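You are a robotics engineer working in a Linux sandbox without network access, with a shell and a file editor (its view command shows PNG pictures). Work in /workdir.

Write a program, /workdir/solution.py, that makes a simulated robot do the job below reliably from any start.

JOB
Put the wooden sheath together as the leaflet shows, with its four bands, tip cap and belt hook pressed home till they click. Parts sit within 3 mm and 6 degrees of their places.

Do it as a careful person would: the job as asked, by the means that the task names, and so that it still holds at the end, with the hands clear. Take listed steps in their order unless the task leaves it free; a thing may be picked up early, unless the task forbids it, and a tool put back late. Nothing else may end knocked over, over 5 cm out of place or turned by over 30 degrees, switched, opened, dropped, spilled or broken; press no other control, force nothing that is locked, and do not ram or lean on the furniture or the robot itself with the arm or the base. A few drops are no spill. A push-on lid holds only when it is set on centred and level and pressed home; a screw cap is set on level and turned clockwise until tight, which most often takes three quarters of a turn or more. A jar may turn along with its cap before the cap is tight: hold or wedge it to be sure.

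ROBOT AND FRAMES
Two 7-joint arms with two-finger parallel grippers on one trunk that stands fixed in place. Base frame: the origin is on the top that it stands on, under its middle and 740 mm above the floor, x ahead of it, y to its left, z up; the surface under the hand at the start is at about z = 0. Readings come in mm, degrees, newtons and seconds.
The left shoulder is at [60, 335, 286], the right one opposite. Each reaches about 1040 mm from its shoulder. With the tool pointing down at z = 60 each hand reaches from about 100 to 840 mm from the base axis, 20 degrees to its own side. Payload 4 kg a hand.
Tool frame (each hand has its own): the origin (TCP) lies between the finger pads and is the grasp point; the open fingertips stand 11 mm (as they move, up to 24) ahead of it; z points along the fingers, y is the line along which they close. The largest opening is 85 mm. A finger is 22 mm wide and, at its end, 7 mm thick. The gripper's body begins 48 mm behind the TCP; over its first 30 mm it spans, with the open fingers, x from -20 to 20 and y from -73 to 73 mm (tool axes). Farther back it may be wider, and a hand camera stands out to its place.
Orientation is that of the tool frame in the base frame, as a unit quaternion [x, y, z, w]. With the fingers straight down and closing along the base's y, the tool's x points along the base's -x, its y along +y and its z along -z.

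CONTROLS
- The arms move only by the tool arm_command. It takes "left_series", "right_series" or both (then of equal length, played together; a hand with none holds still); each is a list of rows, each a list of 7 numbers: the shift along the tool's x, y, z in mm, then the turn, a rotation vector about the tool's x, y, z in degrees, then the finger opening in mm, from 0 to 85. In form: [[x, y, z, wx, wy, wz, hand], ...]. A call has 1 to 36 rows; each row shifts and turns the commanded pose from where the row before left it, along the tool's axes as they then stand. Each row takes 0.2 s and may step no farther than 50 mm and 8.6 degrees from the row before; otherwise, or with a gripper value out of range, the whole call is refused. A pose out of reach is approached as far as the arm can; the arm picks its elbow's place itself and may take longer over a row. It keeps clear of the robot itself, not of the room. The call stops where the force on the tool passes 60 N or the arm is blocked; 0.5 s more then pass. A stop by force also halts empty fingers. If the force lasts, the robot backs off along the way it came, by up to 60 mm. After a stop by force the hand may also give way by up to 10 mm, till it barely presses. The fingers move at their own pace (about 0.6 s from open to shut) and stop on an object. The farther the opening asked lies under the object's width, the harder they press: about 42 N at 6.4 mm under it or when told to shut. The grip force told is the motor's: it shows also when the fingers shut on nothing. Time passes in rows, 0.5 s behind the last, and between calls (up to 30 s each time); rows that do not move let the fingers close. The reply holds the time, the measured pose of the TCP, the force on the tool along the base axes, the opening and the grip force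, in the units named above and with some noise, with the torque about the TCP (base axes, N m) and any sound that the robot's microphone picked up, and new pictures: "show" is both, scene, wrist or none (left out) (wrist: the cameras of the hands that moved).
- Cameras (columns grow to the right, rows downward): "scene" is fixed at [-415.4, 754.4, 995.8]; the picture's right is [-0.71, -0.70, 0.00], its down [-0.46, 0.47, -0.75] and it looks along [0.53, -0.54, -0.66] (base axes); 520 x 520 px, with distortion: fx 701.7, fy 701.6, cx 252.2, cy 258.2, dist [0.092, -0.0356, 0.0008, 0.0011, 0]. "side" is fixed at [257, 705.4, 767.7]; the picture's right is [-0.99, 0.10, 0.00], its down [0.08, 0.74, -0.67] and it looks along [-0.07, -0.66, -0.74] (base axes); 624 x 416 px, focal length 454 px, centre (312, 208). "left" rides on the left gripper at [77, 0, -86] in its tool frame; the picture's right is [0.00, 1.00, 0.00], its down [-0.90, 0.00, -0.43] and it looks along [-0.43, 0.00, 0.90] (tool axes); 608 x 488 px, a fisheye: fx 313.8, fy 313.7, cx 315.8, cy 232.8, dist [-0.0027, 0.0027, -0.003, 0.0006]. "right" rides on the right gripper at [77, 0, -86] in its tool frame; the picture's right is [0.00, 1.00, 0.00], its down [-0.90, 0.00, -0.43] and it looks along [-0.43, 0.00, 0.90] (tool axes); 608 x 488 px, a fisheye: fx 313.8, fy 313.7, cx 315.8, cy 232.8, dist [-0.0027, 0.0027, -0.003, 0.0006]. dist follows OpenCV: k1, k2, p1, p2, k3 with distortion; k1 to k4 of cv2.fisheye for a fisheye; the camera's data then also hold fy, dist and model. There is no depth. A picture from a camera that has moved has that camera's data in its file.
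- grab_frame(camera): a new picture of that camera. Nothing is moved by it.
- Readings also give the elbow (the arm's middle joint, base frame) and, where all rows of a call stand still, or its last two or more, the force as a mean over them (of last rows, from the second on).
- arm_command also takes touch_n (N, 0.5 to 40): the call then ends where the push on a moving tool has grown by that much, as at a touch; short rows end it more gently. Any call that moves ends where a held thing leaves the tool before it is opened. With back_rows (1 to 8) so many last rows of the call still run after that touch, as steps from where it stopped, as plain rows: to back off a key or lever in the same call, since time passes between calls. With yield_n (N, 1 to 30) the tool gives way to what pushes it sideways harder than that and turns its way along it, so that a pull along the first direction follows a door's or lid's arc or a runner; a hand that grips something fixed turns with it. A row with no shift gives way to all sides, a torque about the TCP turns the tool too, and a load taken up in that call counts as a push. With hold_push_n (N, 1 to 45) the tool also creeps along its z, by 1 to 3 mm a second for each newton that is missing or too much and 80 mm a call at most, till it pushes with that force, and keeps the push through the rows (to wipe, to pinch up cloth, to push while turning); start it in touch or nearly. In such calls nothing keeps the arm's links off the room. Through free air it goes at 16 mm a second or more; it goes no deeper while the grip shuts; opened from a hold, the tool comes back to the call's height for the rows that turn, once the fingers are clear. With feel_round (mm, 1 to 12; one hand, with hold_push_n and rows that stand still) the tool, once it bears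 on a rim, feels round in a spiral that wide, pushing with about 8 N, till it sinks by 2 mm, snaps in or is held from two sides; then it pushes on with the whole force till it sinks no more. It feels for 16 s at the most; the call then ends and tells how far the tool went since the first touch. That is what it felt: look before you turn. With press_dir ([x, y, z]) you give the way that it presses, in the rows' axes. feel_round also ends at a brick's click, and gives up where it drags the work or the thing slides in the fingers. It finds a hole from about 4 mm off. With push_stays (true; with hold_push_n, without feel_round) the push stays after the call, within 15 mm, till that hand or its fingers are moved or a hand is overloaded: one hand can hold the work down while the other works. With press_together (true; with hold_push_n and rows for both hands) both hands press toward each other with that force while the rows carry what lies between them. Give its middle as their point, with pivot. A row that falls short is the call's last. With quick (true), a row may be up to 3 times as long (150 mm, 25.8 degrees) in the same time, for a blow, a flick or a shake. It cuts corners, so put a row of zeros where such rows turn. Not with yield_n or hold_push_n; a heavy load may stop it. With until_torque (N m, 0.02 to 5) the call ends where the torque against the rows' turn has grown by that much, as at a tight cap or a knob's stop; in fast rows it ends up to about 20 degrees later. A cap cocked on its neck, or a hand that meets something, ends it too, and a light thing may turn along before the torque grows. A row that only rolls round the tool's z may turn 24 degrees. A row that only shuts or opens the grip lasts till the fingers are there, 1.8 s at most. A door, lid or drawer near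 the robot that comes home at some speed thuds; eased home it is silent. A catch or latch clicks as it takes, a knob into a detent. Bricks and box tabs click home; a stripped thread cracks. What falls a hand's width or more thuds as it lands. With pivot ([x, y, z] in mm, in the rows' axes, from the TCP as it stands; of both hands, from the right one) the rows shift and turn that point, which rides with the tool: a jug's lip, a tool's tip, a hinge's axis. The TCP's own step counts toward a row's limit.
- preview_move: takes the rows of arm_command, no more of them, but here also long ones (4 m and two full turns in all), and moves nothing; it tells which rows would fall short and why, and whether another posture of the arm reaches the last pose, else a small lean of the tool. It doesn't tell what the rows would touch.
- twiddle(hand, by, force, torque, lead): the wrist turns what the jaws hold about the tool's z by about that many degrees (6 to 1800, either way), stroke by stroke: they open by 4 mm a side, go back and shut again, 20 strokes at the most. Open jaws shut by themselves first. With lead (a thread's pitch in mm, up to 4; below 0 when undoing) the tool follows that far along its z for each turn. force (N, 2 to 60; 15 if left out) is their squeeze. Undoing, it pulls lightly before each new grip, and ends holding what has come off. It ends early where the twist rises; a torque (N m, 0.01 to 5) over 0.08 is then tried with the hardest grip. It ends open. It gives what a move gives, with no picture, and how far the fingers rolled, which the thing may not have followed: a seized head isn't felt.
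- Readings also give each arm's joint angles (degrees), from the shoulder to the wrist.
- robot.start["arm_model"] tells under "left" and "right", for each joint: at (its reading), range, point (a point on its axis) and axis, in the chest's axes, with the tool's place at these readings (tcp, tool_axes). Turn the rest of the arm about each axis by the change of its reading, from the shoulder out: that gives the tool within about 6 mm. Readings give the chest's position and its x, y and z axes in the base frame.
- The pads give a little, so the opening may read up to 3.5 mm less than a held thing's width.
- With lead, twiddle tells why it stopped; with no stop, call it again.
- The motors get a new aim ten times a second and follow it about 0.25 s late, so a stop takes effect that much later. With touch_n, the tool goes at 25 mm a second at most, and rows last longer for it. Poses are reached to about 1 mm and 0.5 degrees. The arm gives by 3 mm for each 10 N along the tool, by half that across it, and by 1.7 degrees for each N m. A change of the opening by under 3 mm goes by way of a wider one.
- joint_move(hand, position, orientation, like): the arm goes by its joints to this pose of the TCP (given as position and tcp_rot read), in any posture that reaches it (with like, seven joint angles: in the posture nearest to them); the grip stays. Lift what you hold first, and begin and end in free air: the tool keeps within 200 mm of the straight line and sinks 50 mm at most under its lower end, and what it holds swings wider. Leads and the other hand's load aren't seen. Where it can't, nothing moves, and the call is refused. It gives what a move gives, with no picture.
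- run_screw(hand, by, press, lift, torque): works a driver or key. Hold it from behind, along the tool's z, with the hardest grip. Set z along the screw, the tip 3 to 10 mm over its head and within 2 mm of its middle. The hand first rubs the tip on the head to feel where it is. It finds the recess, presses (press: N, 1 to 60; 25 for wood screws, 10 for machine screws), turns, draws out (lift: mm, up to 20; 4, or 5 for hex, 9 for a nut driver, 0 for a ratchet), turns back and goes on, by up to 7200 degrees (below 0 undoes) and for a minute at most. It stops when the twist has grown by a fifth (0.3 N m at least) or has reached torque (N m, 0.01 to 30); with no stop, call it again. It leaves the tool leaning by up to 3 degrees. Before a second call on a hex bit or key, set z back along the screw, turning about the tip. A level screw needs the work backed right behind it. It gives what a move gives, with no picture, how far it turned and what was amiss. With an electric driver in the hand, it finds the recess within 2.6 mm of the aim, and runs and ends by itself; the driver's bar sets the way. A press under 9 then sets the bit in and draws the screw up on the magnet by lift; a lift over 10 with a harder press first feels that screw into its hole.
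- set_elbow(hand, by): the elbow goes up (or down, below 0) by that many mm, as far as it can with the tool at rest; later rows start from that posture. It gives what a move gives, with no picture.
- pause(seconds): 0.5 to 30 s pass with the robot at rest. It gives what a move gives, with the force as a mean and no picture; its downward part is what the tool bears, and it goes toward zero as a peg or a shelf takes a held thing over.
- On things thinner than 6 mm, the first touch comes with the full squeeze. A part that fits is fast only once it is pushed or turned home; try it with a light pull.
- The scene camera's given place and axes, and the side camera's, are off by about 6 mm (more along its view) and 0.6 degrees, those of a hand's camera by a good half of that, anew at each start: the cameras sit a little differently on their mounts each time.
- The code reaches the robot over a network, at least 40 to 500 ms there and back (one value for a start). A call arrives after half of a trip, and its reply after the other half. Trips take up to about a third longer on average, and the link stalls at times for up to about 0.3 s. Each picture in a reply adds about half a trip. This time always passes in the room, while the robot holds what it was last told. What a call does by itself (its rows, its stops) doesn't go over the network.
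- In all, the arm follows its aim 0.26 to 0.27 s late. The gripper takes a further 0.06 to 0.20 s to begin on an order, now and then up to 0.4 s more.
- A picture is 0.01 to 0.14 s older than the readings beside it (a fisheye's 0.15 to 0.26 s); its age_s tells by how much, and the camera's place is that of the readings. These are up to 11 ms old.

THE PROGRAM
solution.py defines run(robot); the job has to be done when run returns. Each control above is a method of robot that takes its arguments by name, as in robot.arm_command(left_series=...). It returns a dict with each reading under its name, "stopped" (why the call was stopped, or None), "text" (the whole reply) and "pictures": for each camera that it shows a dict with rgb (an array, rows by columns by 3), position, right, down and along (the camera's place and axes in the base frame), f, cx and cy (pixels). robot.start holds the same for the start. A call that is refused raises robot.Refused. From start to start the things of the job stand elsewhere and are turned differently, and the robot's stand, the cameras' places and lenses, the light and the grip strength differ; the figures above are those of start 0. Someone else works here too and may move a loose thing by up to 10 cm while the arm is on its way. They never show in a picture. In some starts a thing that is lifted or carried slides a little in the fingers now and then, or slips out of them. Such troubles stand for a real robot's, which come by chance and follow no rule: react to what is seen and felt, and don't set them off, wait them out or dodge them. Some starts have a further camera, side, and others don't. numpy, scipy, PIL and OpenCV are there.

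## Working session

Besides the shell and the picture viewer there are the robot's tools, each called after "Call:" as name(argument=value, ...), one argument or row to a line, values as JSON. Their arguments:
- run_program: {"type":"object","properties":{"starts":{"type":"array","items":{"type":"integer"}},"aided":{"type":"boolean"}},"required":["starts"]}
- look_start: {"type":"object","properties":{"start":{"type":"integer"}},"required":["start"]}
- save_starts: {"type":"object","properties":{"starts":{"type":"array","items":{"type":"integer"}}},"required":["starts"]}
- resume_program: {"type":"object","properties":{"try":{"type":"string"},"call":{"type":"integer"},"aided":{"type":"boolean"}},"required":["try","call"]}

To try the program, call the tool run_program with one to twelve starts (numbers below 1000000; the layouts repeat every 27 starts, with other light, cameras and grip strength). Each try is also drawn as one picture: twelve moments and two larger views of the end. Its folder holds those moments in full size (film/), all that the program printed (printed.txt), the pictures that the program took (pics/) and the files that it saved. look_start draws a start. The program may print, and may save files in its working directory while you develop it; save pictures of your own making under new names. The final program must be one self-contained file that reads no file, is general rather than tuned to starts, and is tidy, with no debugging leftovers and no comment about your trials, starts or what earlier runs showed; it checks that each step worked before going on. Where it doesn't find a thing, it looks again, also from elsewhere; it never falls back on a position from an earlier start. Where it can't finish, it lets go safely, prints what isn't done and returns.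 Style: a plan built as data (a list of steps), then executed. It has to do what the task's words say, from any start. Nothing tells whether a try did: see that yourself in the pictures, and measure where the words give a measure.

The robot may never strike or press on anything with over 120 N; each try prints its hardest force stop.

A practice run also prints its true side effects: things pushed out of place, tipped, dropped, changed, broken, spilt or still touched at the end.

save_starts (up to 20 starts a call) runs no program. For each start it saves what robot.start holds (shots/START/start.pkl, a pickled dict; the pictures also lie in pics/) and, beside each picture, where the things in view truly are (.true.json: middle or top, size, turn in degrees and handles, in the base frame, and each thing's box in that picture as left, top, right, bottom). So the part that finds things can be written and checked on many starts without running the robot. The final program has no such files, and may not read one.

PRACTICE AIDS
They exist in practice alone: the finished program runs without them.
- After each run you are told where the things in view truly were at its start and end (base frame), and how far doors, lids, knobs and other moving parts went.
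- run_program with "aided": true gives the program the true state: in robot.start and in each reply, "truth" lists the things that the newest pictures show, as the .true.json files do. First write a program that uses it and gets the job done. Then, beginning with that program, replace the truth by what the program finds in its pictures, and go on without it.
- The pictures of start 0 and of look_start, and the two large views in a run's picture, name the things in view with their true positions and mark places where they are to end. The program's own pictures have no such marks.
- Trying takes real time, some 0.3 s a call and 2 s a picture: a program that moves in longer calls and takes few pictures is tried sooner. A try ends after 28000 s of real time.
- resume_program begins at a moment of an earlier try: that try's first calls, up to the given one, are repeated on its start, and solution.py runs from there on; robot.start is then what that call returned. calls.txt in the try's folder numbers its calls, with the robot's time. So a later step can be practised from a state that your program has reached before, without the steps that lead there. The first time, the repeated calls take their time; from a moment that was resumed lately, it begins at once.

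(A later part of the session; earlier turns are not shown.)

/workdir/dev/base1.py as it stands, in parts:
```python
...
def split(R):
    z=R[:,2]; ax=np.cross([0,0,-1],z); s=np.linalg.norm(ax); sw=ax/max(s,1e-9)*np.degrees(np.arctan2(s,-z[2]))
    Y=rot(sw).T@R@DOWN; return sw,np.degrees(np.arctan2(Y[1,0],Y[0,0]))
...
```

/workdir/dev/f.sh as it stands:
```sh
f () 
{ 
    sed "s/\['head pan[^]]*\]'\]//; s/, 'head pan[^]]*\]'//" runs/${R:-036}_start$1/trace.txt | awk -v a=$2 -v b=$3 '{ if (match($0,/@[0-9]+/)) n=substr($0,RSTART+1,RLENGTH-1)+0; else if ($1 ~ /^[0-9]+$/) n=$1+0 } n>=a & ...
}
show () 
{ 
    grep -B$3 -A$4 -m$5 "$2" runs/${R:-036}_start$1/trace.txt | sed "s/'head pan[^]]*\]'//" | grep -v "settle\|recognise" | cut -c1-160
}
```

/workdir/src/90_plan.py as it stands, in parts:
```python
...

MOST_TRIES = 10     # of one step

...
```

```bash
cd /workdir; cp -r src dev/src_042; source dev/f.sh; R=042; f 209 100 1080 | grep -v "settle\|recognise\|^ *[0-9]* [lr] .*touch $\|likeness" | cut -c1-140 | head -190
```

```text
== put peg 1 in @131 t=204 cpu=13
  take @131 peg right lean -0 w6 open 22 cost 0.1 at [ 252.4 -101.5   44.4] yaw -165
    fit#6 confirm peg support 1.00 d [ 0.0  0.1 -0.0] [ 0.0 -0.0 -0.0] at [258.7 -99.9  18.8] -165.00 
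    fit#7 look_in_hand peg support 0.63 d [ 0.1 -0.0  0.0] [ 0.0 -0.3  0.0] at [443.1 -95.1  58.3] -150.20 
    fit#8 confirm back support 0.81 d [-0.3  0.3  0.0] [-0.0 -0.0  0.1] at [374.2 -72.7   5.5] -0.12 
  sink @145 
      151 r [436.5 -99.0  37.8] F [0.2 0.0 0.0] T [-1 -1  1] w 5.8 touch ['row 7 (right hand): force']
  let_go @151 right F [0.2 0.0 0.0]
== lay the back where both hands get at it @153 t=244 cpu=14
  take @153 back right lean -0 w49 open 65 cost 0.0 at [360.2 -79.9  22.3] yaw 180
    fit#9 confirm back support 0.85 d [-0.1 -0.7  0.0] [-0.0  0.0 -0.4] at [374.1 -73.5   5.5] -0.49 
      165 r [360.4 -81.2  66.8] F [ 0.5 -0.6  0.4] T [-1 -1  4] w 0.0  ['row 5 (right hand): the held thing left the tool']
  TROUBLE the back did not come up @165
  free_hands @165 
== have the back at hand @170 t=272 cpu=14
  take_stock @176 ['back']
    fit#10 find_halves back support 0.91 d [-4.1  1.3  0.0] [-0.0  0.0  0.4] at [369.9 -67.5   5.5] 0.36 
    fit#11 find_halves front support 0.79 d [-1.5  1.3  0.0] [-0.0 -0.0  0.3] at [372.5 -67.5   9.2] 0.32 
== put peg 2 in @180 t=287 cpu=15
  take @180 peg right lean 0 w6 open 22 cost 0.1 at [ 368.2 -219.0   33.4] yaw -120
    fit#12 confirm peg support 0.99 d [ 0.7 -0.0 -0.0] [ 0.0 -0.0 -0.0] at [ 371.1 -213.9    7.8] -120.00 
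    fit#13 look_in_hand peg support 0.72 d [ 0.4 -0.0  0.0] [ 0.0 -0.3  0.0] at [438.4 -59.2  56.4] -104.95 
    fit#14 confirm back support 0.88 d [-0.0  0.1  0.0] [-0.0 -0.0 -0.2] at [369.9 -67.4   5.5] 0.19 
  sink @195 
  let_go @203 right F [ 0.8 -0.3 -0.1]
== put peg 3 in @205 t=329 cpu=15
  take @205 peg left lean -0 w6 open 14 cost 3.4 at [166.9 -78.1  33.4] yaw -180
    fit#15 confirm peg support 0.59 d [-0.1 -0.2  0.0] [ 0.0  0.0 -0.0] at [158.5 -77.9   7.8] 180.00 
    fit#16 look_in_hand peg support 0.42 d [0.3 0.0 0.0] [-0.0 -0.2 -0.0] at [239.9 -54.9  57.4] 120.10 
    fit#17 confirm back support 0.86 d [-0.6 -0.4  0.0] [0.0 0.0 0.3] at [369.3 -67.8   5.5] 0.46 
  sink @224 
      232 l [244.5 -63.6  37.9] F [0.7 0.1 0.5] T [ 3 -2  0] w 5.9 touch ['row 7 (left hand): force']
  let_go @232 left F [0.7 0.1 0.5]
== put peg 4 in @234 t=380 cpu=16
  take @234 peg right lean 15 w6 open 22 cost 0.6 at [69.5 85.0 34.5] yaw -90
    fit#18 confirm peg support 0.87 d [ 0.6  0.0 -0.0] [-0.0 -0.0  0.0] at [69.5 84.8  7.8] -90.00 
    fit#19 look_in_hand peg support 0.66 d [ 0.3 -0.0  0.0] [ 0.0 -0.3 -0.0] at [239.6 -95.4  56.6] -134.44 
    fit#20 confirm back support 0.86 d [-0.6 -0.6  0.0] [-0.0  0.0  0.1] at [368.7 -68.5   5.5] 0.60 
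  sink @255 
  let_go @261 right F [-0.7  1.1  0.8]
== lay the front on the pegs @263 t=434 cpu=16
    fit#21 confirm back support 0.84 d [ 0.9 -0.9  0.0] [-0.0 -0.0  0.1] at [369.6 -69.4   5.5] 0.71 
    pegs [False, True, True, True]
  TROUBLE a peg does not stand in its hole @266
  free_hands @266 
== put peg 4 in @270 t=446 cpu=17
    fit#22 confirm back support 0.87 d [0.1 0.5 0.0] [-0.0 -0.0  0.0] at [369.7 -68.9   5.5] 0.75 
    pegs [False, True, True, True]
  take_stock @279 ['peg']
  take @282 peg right lean -0 w6 open 22 cost 0.3 at [ 414.7 -136.9   24.6] yaw -122
    fit#23 confirm peg support 0.99 d [-0.1  0.0 -0.0] [ 0.0 -0.0 -0.2] at [ 417.3 -132.7    2.8] 60.47 
  put_down @292 right lean -0 w6 open 22 cost 0.3 at [ 507.5 -184.3   24.6] yaw -120
      297 r [ 507.1 -184.1   24.4] F [0.8 0.5 0.4] T [-4 -2  5] w 5.8 touch ['row 6 (right hand): force']
  let_go @297 right F [0.8 0.5 0.4]
  take @299 peg right lean -60 w6 open 22 cost 0.8 at [ 500.0 -197.3   22.0] yaw -120
    fit#24 confirm peg support 0.95 d [ 1.0 -0.7  0.0] [0.0 0.0 0.0] at [ 509.0 -180.5    2.9] 55.23 
    fit#25 look_in_hand peg support 0.28 d [ 0.2 -0.0  0.0] [ 0.0 -0.1 -0.0] at [437.6 -91.0  57.5] 90.35 
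    fit#26 confirm back support 0.64 d [-0.7  1.5  0.0] [ 0.0  0.0 -0.1] at [368.9 -67.5   5.5] 0.63 
  sink @316 
      320 r [ 437.5 -107.1   38.1] F [-0.4 -0.4 -0.6] T [ 0 -2  0] w 6.0 touch ['row 4 (right hand): force']
      324 r [ 438.8 -107.5   39.3] F [-0.2 -0.4  0.8] T [ 2 -2 -2] w 6.0 touch ['row 4 (right hand): force']
  let_go @327 right F [-0.2  1.5  1.9]
== lay the front on the pegs @329 t=552 cpu=21
    fit#27 confirm back support 0.85 d [ 1.4 -0.3  0.0] [-0.0 -0.0  0.5] at [370.3 -67.7   5.5] 1.11 
    pegs [True, True, True, True]
  take @333 front right lean -0 w49 open 65 cost 0.0 at [378.7  17.0  23.8] yaw 178
    fit#28 confirm front support 0.90 d [-0.9  0.1  0.0] [-0.0  0.0  0.1] at [392.1  23.9   9.2] -1.74 
    fit#29 look_in_hand front support 0.60 d [ 0.1 -0.0 -0.0] [ 0.0  0.5 -0.4] at [ 372.6 -133.0   65.0] 1.51 
    fit#30 look_in_hand front support 0.74 d [0.0 0.3 1.2] [0.0 0.0 0.3] at [ 372.5 -132.8   66.1] 1.41 
    fit#31 confirm back support 0.64 d [-1.0  0.9  0.0] [ 0.0  0.0 -0.1] at [369.3 -66.9   5.5] 1.01 
  sink @348 
      354 r [354.6 -75.0  43.2] F [ 0.1 -0.1  0.2] T [ 2 -6  0] w 49.1 touch ['row 4 (right hand): force']
      360 r [355.1 -74.0  43.3] F [-0.3 -0.2  0.3] T [-2 -2  3] w 49.1 touch ['row 4 (right hand): force']
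      369 r [353.8 -73.9  40.2] F [-0.6  0.7 -0.2] T [ 1 -7  0] w 49.1 touch ['row 5 (right hand): force']
      373 r [353.8 -75.6  40.1] F [0.4 0.2 1.3] T [1 5 4] w 49.1 touch ['row 6 (right hand): force']
      376 r [354.4 -73.5  40.2] F [ 0.5 -0.6  0.6] T [-4  4  1] w 49.1 touch ['row 5 (right hand): force']
      380 r [353.3 -75.3  34.8] F [-0.8  0.4  0.1] T [ -2 -20   8] w 49.1 touch ['row 8 (right hand): force']
  let_go @380 right F [-0.8  0.4  0.1]
    fit#32 confirm sheath support 0.81 d [-0.5 -1.1  0.0] [-0.0  0.0 -0.2] at [368.8 -67.9  14.7] 0.81 
== slide band 1 on @383 t=641 cpu=22
    fit#33 confirm sheath support 0.92 d [ 0.6 -0.4  0.0] [-0.0 -0.0  0.1] at [369.5 -68.3  14.7] 0.91 
    home [0, 0, 0, 0, 0]    seats []
  take @387 sheath right lean 0 w53 open 69 cost 0.0 at [320.6 -76.4  21.6] yaw -179
    fit#34 confirm sheath support 0.73 d [-0.0  0.2  0.0] [-0.0  0.0  0.0] at [369.5 -68.1  14.7] 0.94 
  put_down @399 right lean -0 w53 open 69 cost 0.4 at [472.7 -91.0  21.6] yaw 90
      401 r [398.8 -83.2  67.3] F [ 0.5  0.6 -0.4] T [ 3 -3 -1] w 0.0  ['row 9 (right hand): the held thing left the tool']
  TROUBLE the sheath slipped out of the fingers @401
  free_hands @401 
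== have the front at hand @406 t=681 cpu=22
  take_stock @412 ['back', 'front']
    fit#35 find_halves back support 0.38 d [ 8.3 -0.8  0.0] [-0.0 -0.0 -1.0] at [397.4 -85.3   5.5] -17.04 
    fit#36 find_halves front support 0.34 d [ 9.9 -1.2  0.0] [-0.0 -0.0 -0.7] at [398.9 -86.1   9.2] -16.73 
  find_perched @416 
    perched front 0.92 [391.4 -84.3  24.3] [-16.6   1.1  -1.3]
  take @425 front right lean 1 w49 open 65 cost 0.0 at [376.3 -87.0  39.4] yaw 163
    fit#37 confirm front support 0.83 d [-0.8 -0.1  0.0] [ 0.0  0.0 -0.0] at [390.7 -84.2  24.3] -16.66 
  stow @438 
  put_down @438 right lean -0 w49 open 65 cost 0.0 at [ 436.0 -217.2   23.8] yaw 180
      448 r [ 435.3 -216.5   29.2] F [-0.1 -0.3 -0.6] T [ -3 -26 -11] w 49.2 touch ['row 4 (right hand): force']
  let_go @448 right F [-0.1 -0.3 -0.6]
== have the back at hand @450 t=762 cpu=28
  take_stock @456 ['back']
    fit#38 find_halves back support 0.93 d [-1.5 -2.1  0.0] [-0.0  0.0 -1.1] at [391.7 -83.8   5.5] -17.13 
    fit#39 find_halves front support 0.81 d [ 1.2 -2.2  0.0] [-0.0 -0.0 -1.2] at [394.2 -84.7   9.2] -17.21 
== lay the back where both hands get at it @459 t=775 cpu=29
== lay the front on the pegs @459 t=775 cpu=29
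    fit#40 confirm back support 0.84 d [0.3 0.0 0.0] [-0.0 -0.0  0.0] at [392.0 -83.9   5.5] -17.13 
    pegs [True, True, False, False]
  TROUBLE a peg does not stand in its hole @462
  free_hands @462 
== put peg 3 in @466 t=786 cpu=29
    fit#41 confirm back support 0.85 d [ 0.4 -0.0  0.0] [-0.0 -0.0  0.0] at [392.3 -84.1   5.5] -17.08 
    pegs [True, True, False, False]
  take_stock @475 ['peg', 'peg']
  take @499 peg left lean -60 w6 open 22 cost 0.8 at [276.0 -23.5  33.0] yaw 23
    fit#42 confirm peg support 1.00 d [-0.1  0.2 -0.0] [ 0.0 -0.0  0.3] at [257.6 -31.0  13.9] 11.70 
  put_down @512 left lean 30 w6 open 22 cost 0.5 at [403.5  16.5  27.7] yaw 135
  let_go @523 left F [ 0.9 -0.2  1.1]
  take @525 peg left lean -0 w6 open 22 cost 0.0 at [385.4  34.6  33.4] yaw 135
    fit#43 confirm peg support 1.00 d [-0.1 -0.4  0.0] [ 0.0  0.0 -0.0] at [390.4  30.2   7.8] 135.00 
    fit#44 look_in_hand peg support 0.68 d [0.2 0.0 0.0] [-0.0 -0.2 -0.0] at [261.0 -73.3  57.5] 118.31 
    fit#45 confirm back support 0.94 d [-1.5 -0.2  0.0] [ 0.0  0.0 -0.1] at [390.8 -83.8   5.5] -17.15 
  sink @542 
      550 l [256.8 -66.7  46.2] F [-0.1  0.0  2.0] T [ 2 -3 -2] w 6.3 touch ['row 4 (left hand): force']
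      553 l [257.6 -67.6  46.3] F [-0.1  0.5  1.9] T [5 2 0] w 6.3 touch ['row 4 (left hand): force']
      560 l [256.3 -66.9  45.0] F [ 1.0 -0.6  0.3] T [ 0  2 -2] w 6.3 touch ['row 4 (left hand): force']
      566 l [256.9 -68.5  44.3] F [-0.1  0.6  0.5] T [0 5 0] w 6.3 touch ['row 4 (left hand): force']
      572 l [256.5 -65.4  44.0] F [-0.3  0.1  0.3] T [ 1 -4  2] w 6.3 touch ['row 5 (left hand): force']
      580 l [256.0 -68.3  44.3] F [-0.3  0.4 -0.3] T [0 2 3] w 6.3 touch ['row 4 (left hand): force']
      583 l [256.5 -66.5  44.3] F [ 0.3  0.5 -0.2] T [-3 -2  2] w 6.3 touch ['row 4 (left hand): force']
      584 l [256.9 -69.7  39.7] F [-0.4  0.3  7.7] T [-3 -2  1] w 6.3  ['the left tool went since the first touch: [0.3, -2.4, -4.5]', 'row 
  let_go @584 left F [-0.5 -0.7  3.5]
== put peg 4 in @586 t=1003 cpu=37
    fit#46 confirm back support 0.81 d [-0.0  1.3  0.0] [ 0.0 -0.0  1.1] at [391.2 -82.5   5.5] -16.04 
    pegs [True, True, True, False]
  take_stock @597 ['peg']
  TROUBLE no way was found to move the peg @601
  free_hands @601 
  make_room @605 
  move_away @605 back
  take @605 back left lean -0 w49 open 65 cost 0.0 at [375.7 -85.6  22.3] yaw 164
    fit#47 confirm back support 0.90 d [ 0.0 -0.2  0.0] [-0.0  0.0 -0.1] at [391.2 -82.7   5.5] -16.15 
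  put_down @618 left lean -0 w49 open 65 cost 0.0 at [420.6 -50.1  22.3] yaw 144
  let_go @623 left F [0.3 1.1 0.3]
== put peg 4 in @625 t=1065 cpu=38
  take @625 peg right lean -57 w6 open 22 cost 1.9 at [279.1 -85.3  32.4] yaw -111
    fit#48 confirm peg support 0.00 d [ 2.8  1.8 -0.0] [-0.0  0.0  0.1] at [270.4 -67.6  13.9] -176.91 
  TROUBLE the peg is not where it was @633
  free_hands @633 
== put peg 4 in @637 t=1091 cpu=42
    fit#49 confirm back support 0.75 d [ 1.5 -0.1  0.0] [-0.0 -0.0 -0.8] at [437.3 -53.4   5.5] -36.88 
    pegs [True, True, True, False]
  take_stock @647 ['peg']
  TROUBLE no way was found to move the peg @650
  free_hands @650 
  make_room @654 
  snatch @654 peg
  free_hands @661 
  start_afresh @666 
== look the table over @666 t=1140 cpu=44
    calibrate left 6 171 [-1.1 -0.9 -0.4] [-1.9  3.1 -2.2]
    calibrate right 6 257 [-0.5  0.4 -0.6] [ 1.3  1.8 -0.4]
    fit#50 survey leaflet support 0.84 d [0.1 0.6 0.0] [-0.0 -0.0  0.2] at [378.8 196.4 132.5] 9.49 
  take_stock @758 ['back', 'belt hook', 'band 1', 'band 2', 'band 3', 'band 4', 'tip cap', 'plate', 'front', 'peg']
    fit#51 find_halves back support 0.90 d [-2.7  0.4  0.0] [-0.0  0.0 -0.8] at [437.0 -52.6   5.5] -36.78 
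    fit#52 find_halves front support 0.80 d [-0.4  0.4  0.0] [-0.0 -0.0 -0.8] at [438.9 -54.0   9.2] -36.78 
    fit#53 find_halves back support 0.77 d [-4.6  0.6  0.0] [-0.0  0.0 -0.0] at [ 441.4 -208.2    5.5] -0.01 
    fit#54 find_halves front support 0.94 d [-1.1  0.5  0.0] [-0.0  0.0 -0.0] at [ 444.9 -208.2    9.2] -0.05 
    fit#55 find_plate plate support 0.24 d [-0.2  0.3 -0.0] [ 0.0 -0.0  0.1] at [109.7 -27.7  11.0] 90.10 
    found [60 75 65 66 41] [ 642.7 -167.1   15.5]
    found [51 57 72 61 40] [606.4 -77.8  15.5]
    found [51 54 60 77 46] [672.2 -60.1  15.5]
    found [40 50 46 44 77] [768.1 -77.7  28.1]
    found [78 68 71 70 50] [723.9 114.7  15.5]
== put peg 4 in @797 t=1349 cpu=54
  take @797 peg right lean -60 w6 open 14 cost 3.9 at [328.8 -26.6  33.0] yaw -93
    fit#56 confirm peg support 1.00 d [0.0 0.1 0.0] [-0.0  0.0  0.8] at [329.9  -6.7  13.9] 89.76 
  put_down @813 right lean 30 w6 open 22 cost 0.8 at [313.5 -76.5  27.7] yaw -135
      819 r [314.4 -76.7  28.0] F [ 0.8 -0.2 -0.5] T [-1  1  2] w 6.0 touch ['row 6 (right hand): force']
  let_go @819 right F [ 0.8 -0.2 -0.5]
  take @821 peg left lean -0 w6 open 22 cost 0.3 at [296.8 -84.4  33.4] yaw 120
    fit#57 confirm peg support 1.00 d [-1.1 -1.0  0.0] [-0.0  0.0 -0.0] at [301.4 -90.4   7.8] 120.00 
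    fit#58 look_in_hand peg support 0.80 d [-0.1  0.0  0.0] [-0.0 -0.2 -0.0] at [341.4  35.8  56.2] 128.20 
    fit#59 confirm back support 0.91 d [-0.6  1.0  0.0] [-0.0  0.0  0.3] at [437.2 -51.5   5.5] -36.49 
  sink @841 
      847 l [337.2  40.3  37.0] F [ 0.5 -1.0  0.9] T [ 0 -1 -2] w 6.0 touch ['row 7 (left hand): force']
  let_go @847 left F [ 0.5 -1.0  0.9]
== lay the back where both hands get at it @849 t=1453 cpu=58
== lay the front on the pegs @849 t=1453 cpu=58
    fit#60 confirm back support 0.82 d [ 0.0 -0.2  0.0] [0.0 0.0 0.2] at [437.1 -51.6   5.5] -36.26 
```

```bash
cd /workdir; source dev/f.sh; R=042; f 208 566 750 | grep -v "settle\|recognise\|^ *[0-9]* [lr] .*touch $\|likeness" | cut -c1-140 | head -90
```

```text
  let_go @566 left F [0.5 0.1 2.5]
== slide tip cap on @568 t=911 cpu=20
    fit#51 confirm sheath support 0.93 d [-0.9 -0.2  0.0] [-0.0 -0.0  0.2] at [375.9  23.8  16.5] -90.43 
    home [1, 1, 1, 1, 0]    seats [0.0 0.0 0.0 0.0]
  take @575 tip cap right lean 25 w36 open 52 cost 0.4 at [ 377.8 -419.9   26.8] yaw 75
    fit#52 confirm tip cap support 0.83 d [-0.9  0.0  0.0] [-0.0  0.0 -0.1] at [ 380.0 -411.9   11.9] -105.52 
  take @592 sheath left lean 25 w49 open 65 cost 0.7 at [368.6  20.8  26.9] yaw -90
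    fit#53 confirm sheath support 0.70 d [0.0 0.6 0.0] [-0.0 -0.0 -0.3] at [376.5  23.8  16.5] -90.75 
    fit#54 look_in_hand sheath support 0.52 d [-1.7 -0.0 -0.1] [-0.0  0.2 -0.2] at [375.5  22.6  62.1] -90.68 
    fit#55 look_in_hand tip cap support 0.54 d [-0.2  0.0 -0.0] [-0.0 -1.7  0.0] at [ 364.2 -177.4   57.9] -90.86 
  slide_along @615 [339.2  -0.0   7.5] -> 327.0 8.0
      616 r [ 367.2 -169.0   70.0] F [-0.5 -0.4 -0.8] T [-3  1  4] w 35.8 touch ['row 3 (right hand): force']
      618 r [ 366.8 -166.5   70.3] F [ 0.4 -0.7 -1.0] T [-1 -4  2] w 35.8 touch ['row 2 (right hand): force']
      620 r [ 367.4 -163.8   68.3] F [ 0.1  0.3 -0.8] T [-1 -3  1] w 35.8 touch ['row 3 (right hand): force']
      622 r [ 368.4 -161.4   69.5] F [ 0.7 -0.9 -0.7] T [ 0  2 -2] w 35.8 touch ['row 3 (right hand): force']
      624 r [ 368.5 -159.5   68.3] F [ 0.1 -0.9 -1.8] T [-2 -2  1] w 35.8 touch ['row 2 (right hand): force']
      628 r [ 370.0 -155.4   70.4] F [-0.2 -1.6 -1.4] T [ 0 -1 -2] w 35.8 touch ['row 2 (right hand): force']
      630 r [ 373.2 -153.5   67.9] F [ 0.4 -0.6 -0.7] T [-2  4 -2] w 35.8 touch ['row 3 (right hand): force']
      632 r [ 369.8 -150.5   66.4] F [ 0.4 -1.4 -0.5] T [-2  3  1] w 35.8 touch ['row 3 (right hand): force']
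      634 r [ 373.0 -148.5   63.6] F [-1.2 -1.3 -1.5] T [ 1 -1  1] w 35.8 touch ['row 3 (right hand): force']
  TROUBLE the tip cap is stuck on the sheath @636
  free_hands @636 
  put_down @639 left lean 25 w49 open 65 cost 0.7 at [368.6  20.8  26.9] yaw -90
      644 l [367.7  22.2  26.6] F [-0.2  0.9 -0.2] T [-11   2  -3] w 48.3 touch ['row 8 (left hand): force']
  let_go @644 left F [-0.2  0.9 -0.2]
  put_down @646 right lean 25 w36 open 52 cost 0.4 at [ 377.8 -419.9   26.8] yaw 75
      654 r [ 378.0 -419.7   27.9] F [ 0.8 -0.8  0.0] T [ 2 -1  2] w 35.8 touch ['row 7 (right hand): force']
  let_go @654 right F [ 0.8 -0.8  0.0]
== slide tip cap on @656 t=1050 cpu=21
    fit#56 confirm sheath support 0.90 d [-1.9  0.0  0.0] [-0.0 -0.0 -0.2] at [375.9  25.7  16.5] -90.66 
    home [1, 1, 1, 1, 0]    seats [0.0 0.0 0.0 0.0]
  take @660 tip cap right lean 25 w36 open 52 cost 0.1 at [ 377.8 -419.9   26.8] yaw 75
    fit#57 confirm tip cap support 0.73 d [ 1.7 -0.1  0.0] [0.0 0.0 0.4] at [ 379.2 -414.4   11.9] -105.00 
  take @674 sheath left lean 25 w49 open 65 cost 0.7 at [368.6  22.7  26.9] yaw -91
    fit#58 confirm sheath support 0.68 d [0.0 0.4 0.0] [-0.0 -0.0 -0.3] at [376.2  25.7  16.5] -90.96 
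    fit#59 look_in_hand sheath support 0.55 d [-1.6 -0.0 -0.1] [0.0 0.4 0.2] at [374.9  23.7  62.6] -90.89 
    fit#60 look_in_hand tip cap support 0.56 d [0.1 0.0 0.0] [-0.0 -0.4 -0.0] at [ 365.7 -177.7   56.7] -90.88 
  slide_along @692 [338.5   0.3   8.1] -> 327.0 8.0
  push_home @693 
  slide_along @693 [327.1   0.5   6.9] -> 319.0 10.6
  shove @694 6 from [320.6  -0.6   9.2]
      695 r [ 364.3 -156.7   73.6] F [ 0.1 -0.5 -2.5] T [-6  6  0] w 35.4  
      696 r [ 364.5 -156.6   72.1] F [-0.0  0.1 -1.1] T [1 2 0] w 35.4  
      697 r [ 364.4 -149.9   72.3] F [ 0.4 -1.0 -1.1] T [-13  -4  -7] w 35.4 touch ['row 15 (right hand): force']
  shove @697 9 from [316.1  -0.3   9.8]
      698 r [ 364.5 -150.2   72.1] F [ 1.0 -0.8 -1.6] T [-14   8  -4] w 35.4  
      699 r [ 364.7 -150.2   71.0] F [ 0.7 -0.0 -0.9] T [-11   7   3] w 35.4  
      700 r [ 365.2 -144.5   71.3] F [ 1.1 -1.1 -0.6] T [-13  10  -4] w 35.4 touch ['row 16 (right hand): force']
  lay_down @700 
      702 l [366.4  23.5  27.7] F [-1.7  1.8 -3.3] T [  6  -6 -24] w 48.5 touch ['row 9 (left hand): force']
      702 r [ 363.3 -149.8   27.2] F [2.0 0.9 1.9] T [-11  16  -2] w 35.4 touch ['row 9 (left hand): force']
  let_go @702 right F [2.0 0.9 1.9]
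  let_go @703 left F [ 1.0  0.1 -4.3]
== press tip cap home @705 t=1134 cpu=22
    fit#61 confirm sheath support 0.86 d [-1.1  1.1  0.0] [-0.0 -0.0  0.4] at [374.9  27.1  16.5] -90.69 
    home [1, 1, 1, 1, 0]    seats [0.0 0.0 0.0 0.0 1.4]
  take @712 sheath left lean 25 w49 open 65 cost 0.4 at [367.6  24.0  26.9] yaw -91
    fit#62 confirm sheath support 0.65 d [0.0 0.1 0.0] [-0.0 -0.0 -0.2] at [375.1  27.1  16.5] -90.87 
  push_home @740 
  shove @740 6 from [316.9   0.4  11.1]
      741 r [ 364.9 -150.2   29.1] F [ 0.2 -0.2 -2.1] T [-4  0  1] w 36.0  
      742 r [ 364.7 -150.2   28.0] F [ 0.2 -0.0 -0.1] T [2 2 2] w 36.0  
      743 r [ 364.2 -146.0   27.4] F [ 0.3 -0.2  0.6] T [-19  -8   8] w 35.4 touch ['heard: snap', 'row 10 (right hand): force']
  lay_down @743 
  let_go @743 right F [ 0.3 -0.2  0.6]
  let_go @746 left F [-0.2  0.6 -0.4]
== put the belt hook in @748 t=1203 cpu=22
  take @748 belt hook right lean 0 w18 open 34 cost 1.2 at [138.1 215.1  34.6] yaw -124
```

```bash
cd /workdir; source dev/f.sh; R=042; f 201 395 815 | grep "^==\|TROUBLE\|take \|take_off\|look_in_hand\|put_down\|shove" | cut -c1-140 | head -70
```

```text
  take @401 band 2 left lean 25 w53 open 69 cost 0.0 at [431.4 124.9  24.7] yaw 148
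  put_down @412 left lean 25 w53 open 69 cost 0.0 at [281.7  96.8  24.7] yaw -150
  take @419 band 2 left lean 25 w53 open 69 cost 0.1 at [258.3  83.2  24.7] yaw 30
  take @435 sheath right lean 25 w53 open 69 cost 0.7 at [557.5 148.6  26.1] yaw 110
    fit#38 look_in_hand sheath support 0.68 d [-0.5  0.0 -0.0] [-0.0  0.4 -0.0] at [530.1 199.9  62.7] 109.85 
    fit#39 look_in_hand band 2 support 0.23 d [1.6 0.0 0.1] [-0.0 -0.3 -0.0] at [473.0 382.9  56.9] 109.88 
  TROUBLE the band 2 does not sit in the fingers as it should @452
  put_down @455 right lean 25 w53 open 69 cost 0.7 at [557.5 148.6  26.1] yaw 110
  put_down @462 left lean 25 w53 open 69 cost 0.1 at [258.3  83.2  24.7] yaw 30
== slide band 2 on @474 t=679 cpu=21
  take @478 band 2 left lean 25 w53 open 69 cost 0.1 at [258.3  83.2  24.7] yaw 30
  take @494 sheath right lean 25 w53 open 69 cost 0.6 at [557.8 149.2  26.1] yaw 111
    fit#43 look_in_hand sheath support 0.60 d [-0.5  0.1  0.1] [-0.0  0.4 -0.2] at [531.8 198.6  61.2] 110.32 
    fit#44 look_in_hand band 2 support 0.65 d [ 0.0  0.0 -0.0] [ 0.0 -0.0 -0.0] at [473.8 379.8  55.7] 110.49 
  shove @517 6 from [150.9   0.8  12.7]
== slide band 3 on @525 t=772 cpu=21
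  take @533 band 3 right lean -0 w48 open 64 cost 0.0 at [362.4 153.4  23.8] yaw 174
  put_down @544 right lean -0 w48 open 64 cost 0.0 at [270.0 -30.0  23.8] yaw -90
  take @553 band 3 left lean 25 w48 open 64 cost 0.3 at [270.0 -43.9  25.7] yaw 90
  TROUBLE the band 3 slipped out of the fingers @573
== slide band 3 on @578 t=851 cpu=23
  take @595 band 3 left lean 25 w48 open 64 cost 0.3 at [318.6 203.1  25.7] yaw 177
  take @612 sheath right lean 25 w49 open 65 cost 0.7 at [537.6 205.6  26.9] yaw 110
    fit#51 look_in_hand sheath support 0.62 d [-1.0  0.0 -0.1] [-0.0 -0.1 -0.1] at [532.3 201.3  60.8] 109.99 
    fit#52 look_in_hand band 3 support 0.61 d [ 0.0  0.0 -0.0] [ 0.0 -0.4 -0.0] at [472.5 381.8  57.0] 109.91 
  shove @641 6 from [212.9  -0.3  12.3]
  shove @644 9 from [207.0   0.5  12.2]
== press band 3 home @651 t=959 cpu=24
  take @659 sheath right lean 25 w49 open 65 cost 0.4 at [539.0 204.6  26.9] yaw 110
  shove @679 6 from [208.0  -0.1  12.6]
  shove @681 9 from [207.7  -0.2  12.8]
  take_off @690 
  take @699 sheath right lean 25 w49 open 65 cost 0.7 at [539.3 204.5  26.9] yaw 110
  put_down @730 left lean 25 w48 open 64 cost 0.0 at [276.9 -42.0  25.7] yaw 120
== slide band 3 on @744 t=1113 cpu=24
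  take @748 band 3 left lean 25 w48 open 64 cost 0.0 at [276.9 -42.0  25.7] yaw 120
  put_down @760 left lean 25 w48 open 64 cost 0.0 at [312.0  96.9  25.7] yaw -150
  take @767 band 3 left lean 25 w48 open 64 cost 0.1 at [288.0  83.1  25.7] yaw 30
  take @782 sheath right lean 25 w49 open 65 cost 0.7 at [540.3 204.4  26.9] yaw 110
    fit#61 look_in_hand sheath support 0.61 d [-1.0  0.0 -0.1] [ 0.0 -0.3  0.0] at [534.8 198.9  61.5] 109.93 
    fit#62 look_in_hand band 3 support 0.58 d [ 0.1 -0.0 -0.0] [ 0.0 -0.6 -0.0] at [475.9 380.8  56.1] 110.07 
  shove @806 6 from [212.5   0.6  12.4]
== slide band 4 on @814 t=1228 cpu=26
```

```bash
cd /workdir; sed -i 's/^MOST_TRIES = 10 /MOST_TRIES = 14 /' src/90_plan.py; ./build.sh; python - <<'E'
import ast,re,collections
s=open('solution.py').read(); t=ast.parse(s)
names=[]
for n in ast.walk(t):
    if isinstance(n,(ast.FunctionDef,ast.ClassDef)): names.append(n.name)
for n in t.body:
    if isinstance(n,ast.Assign):
        for x in ast.walk(n.targets[0]):
            if isinstance(x,ast.Name): names.append(x.id)
    if isinstance(n,(ast.Import,ast.ImportFrom)):
        names+= [a.asname or a.name for a in n.names]
for n in set(names):
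    if len(re.findall(r'\b'+n+r'\b',s))<2: print('unused',n)
# unused args / locals
for f in ast.walk(t):
    if isinstance(f,ast.FunctionDef):
        loads={x.id for x in ast.walk(f) if isinstance(x,ast.Name) and isinstance(x.ctx,ast.Load)}
        stores={x.id for x in ast.walk(f) if isinstance(x,ast.Name) and isinstance(x.ctx,ast.Store)}
        for a in [a.arg for a in f.args.args]+list(stores):
            if a not in loads and a not in('self','_'): print('unused local',f.name,a)
attrs=collections.Counter(); st=set()
for x in ast.walk(t):
    if isinstance(x,ast.Attribute):
        if isinstance(x.ctx,ast.Load): attrs[x.attr]+=1
        else: st.add(x.attr)
print('never read',[a for a in st if not attrs[a]])
L=[len(l) for l in s.split('\n')]; print(len(L),max(L),sum(l>140 for l in L),sum(l>120 for l in L))
print(re.findall(r'open\(|pickle|truth|import os|print\(.*',s))
E
cat src/10_geometry.py; grep -n -i "trial\b\|start\b\|earlier\|run\b" solution.py | grep '#\|"""' | cut -c1-160
```

```text
unused run
unused local thread x
never read []
2483 150 7 117
['print(f"{name}: {trouble}")', 'print("Not done: " + ", ".join(left) if left else "The sheath is put together.")']
# ---------------------------------------------------------------- geometry

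UP = np.array([0.0, 0.0, 1.0])
FINGERS_DOWN = np.diag([-1.0, 1.0, -1.0, 1.0])
WRIST_TO_TCP = 309.5
inverse = np.linalg.inv


def norm(v):
    return np.linalg.norm(v, axis=-1)


def unit(v):
    return v / np.maximum(norm(v), 1e-9)[..., None]


def dot(a, b):
    return (a * b).sum(-1)


def wrap(angle):
    return (angle + 180) % 360 - 180


def shift(x=0.0, y=0.0, z=0.0):
    pose = np.eye(4)
    pose[:3, 3] = x, y, z
    return pose


def turn(x=0.0, y=0.0, z=0.0):
    """The turn about the origin that has this rotation vector."""
    pose = np.eye(4)
    pose[:3, :3] = Rotation.from_rotvec([x, y, z], degrees=True).as_matrix()
    return pose


def from_six(six):
    return shift(*six[:3]) @ turn(*six[3:])


def to_six(pose):
    return np.r_[pose[:3, 3], Rotation.from_matrix(pose[:3, :3]).as_rotvec(degrees=True)]


def placed(pose, points):
    """Points in the frame of a pose, or of each of a stack of poses, as seen from outside."""
    moved = np.asarray(points, float) @ np.swapaxes(pose[..., :3, :3], -1, -2)
    return moved + (pose[:3, 3] if pose.ndim == 2 else pose[..., None, :3, 3])


def heading(pose):
    return np.degrees(np.arctan2(pose[..., 1, 0], pose[..., 0, 0]))


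def pointing(yaw, lean):
    """A tool pointing down. At yaw 0 its camera is on the -x side; a lean above 0 puts the camera underneath."""
    return turn(z=yaw) @ turn(y=-lean) @ FINGERS_DOWN


def wrist_of(tools):
    return tools[..., :3, 3] - WRIST_TO_TCP * tools[..., :3, 2]


def to_stance(tool):
    """A tool pose as numbers that blend well: the wrist's x and y, the TCP's z, then yaw, pitch and roll."""
    angles = Rotation.from_matrix((tool @ FINGERS_DOWN)[:3, :3]).as_euler("ZYX", degrees=True)
    return np.r_[wrist_of(tool)[:2], tool[2, 3], angles]


def from_stances(stances):
    tools = np.tile(np.eye(4), (len(stances), 1, 1))
    tools[:, :3, :3] = Rotation.from_euler("ZYX", stances[:, 3:], degrees=True).as_matrix() @ FINGERS_DOWN[:3, :3]
    tools[:, :3, 3] = stances[:, :3] + WRIST_TO_TCP * tools[:, :3, 2] * (1, 1, 0)
    return tools


def blend(stances, step, swing):
    """Tool poses along the legs between stances, about step mm and at most swing degrees apart."""
    out = []
    for a, b in zip(stances, stances[1:]):
        length = 12 * norm(np.diff(from_stances(np.linspace(a, b, 13))[:, :3, 3], axis=0)).max()
        count = int(np.ceil(max(length / step, np.abs(b[3:] - a[3:]).sum() / swing, 1e-3)))
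        out.append(np.linspace(a, b, count + 1)[1:])
    return from_stances(np.vstack(out))


def corners(low, high):
    return np.array(list(itertools.product(*zip(low, high))), float)


def box_skin(low, high, gap):
    """Points on the faces of a box, at most gap apart."""
    axes = [np.linspace(a, b, int(np.ceil((b - a) / gap)) + 1) for a, b in zip(low, high)]
    grid = np.stack(np.meshgrid(*axes), -1).reshape(-1, 3)
    return grid[(np.isclose(grid, low) | np.isclose(grid, high)).any(1)]


def thinned(points, gap):
    """The lowest point in each cell of a grid."""
    points = points[np.argsort(points[:, 2])]
    return points[np.unique((points / gap).round(), axis=0, return_index=True)[1]]


def circle(radius, count=12):
    angles = np.linspace(0, 2 * np.pi, count, endpoint=False)
    return radius * np.stack([np.cos(angles), np.sin(angles)], 1)


def prism(outline, bottom, top):
    return np.array([(x, y, z) for x, y in outline for z in (bottom, top)], float)
1013:        """Run some hands' rows, together; tells why they were stopped, if they were."""
```

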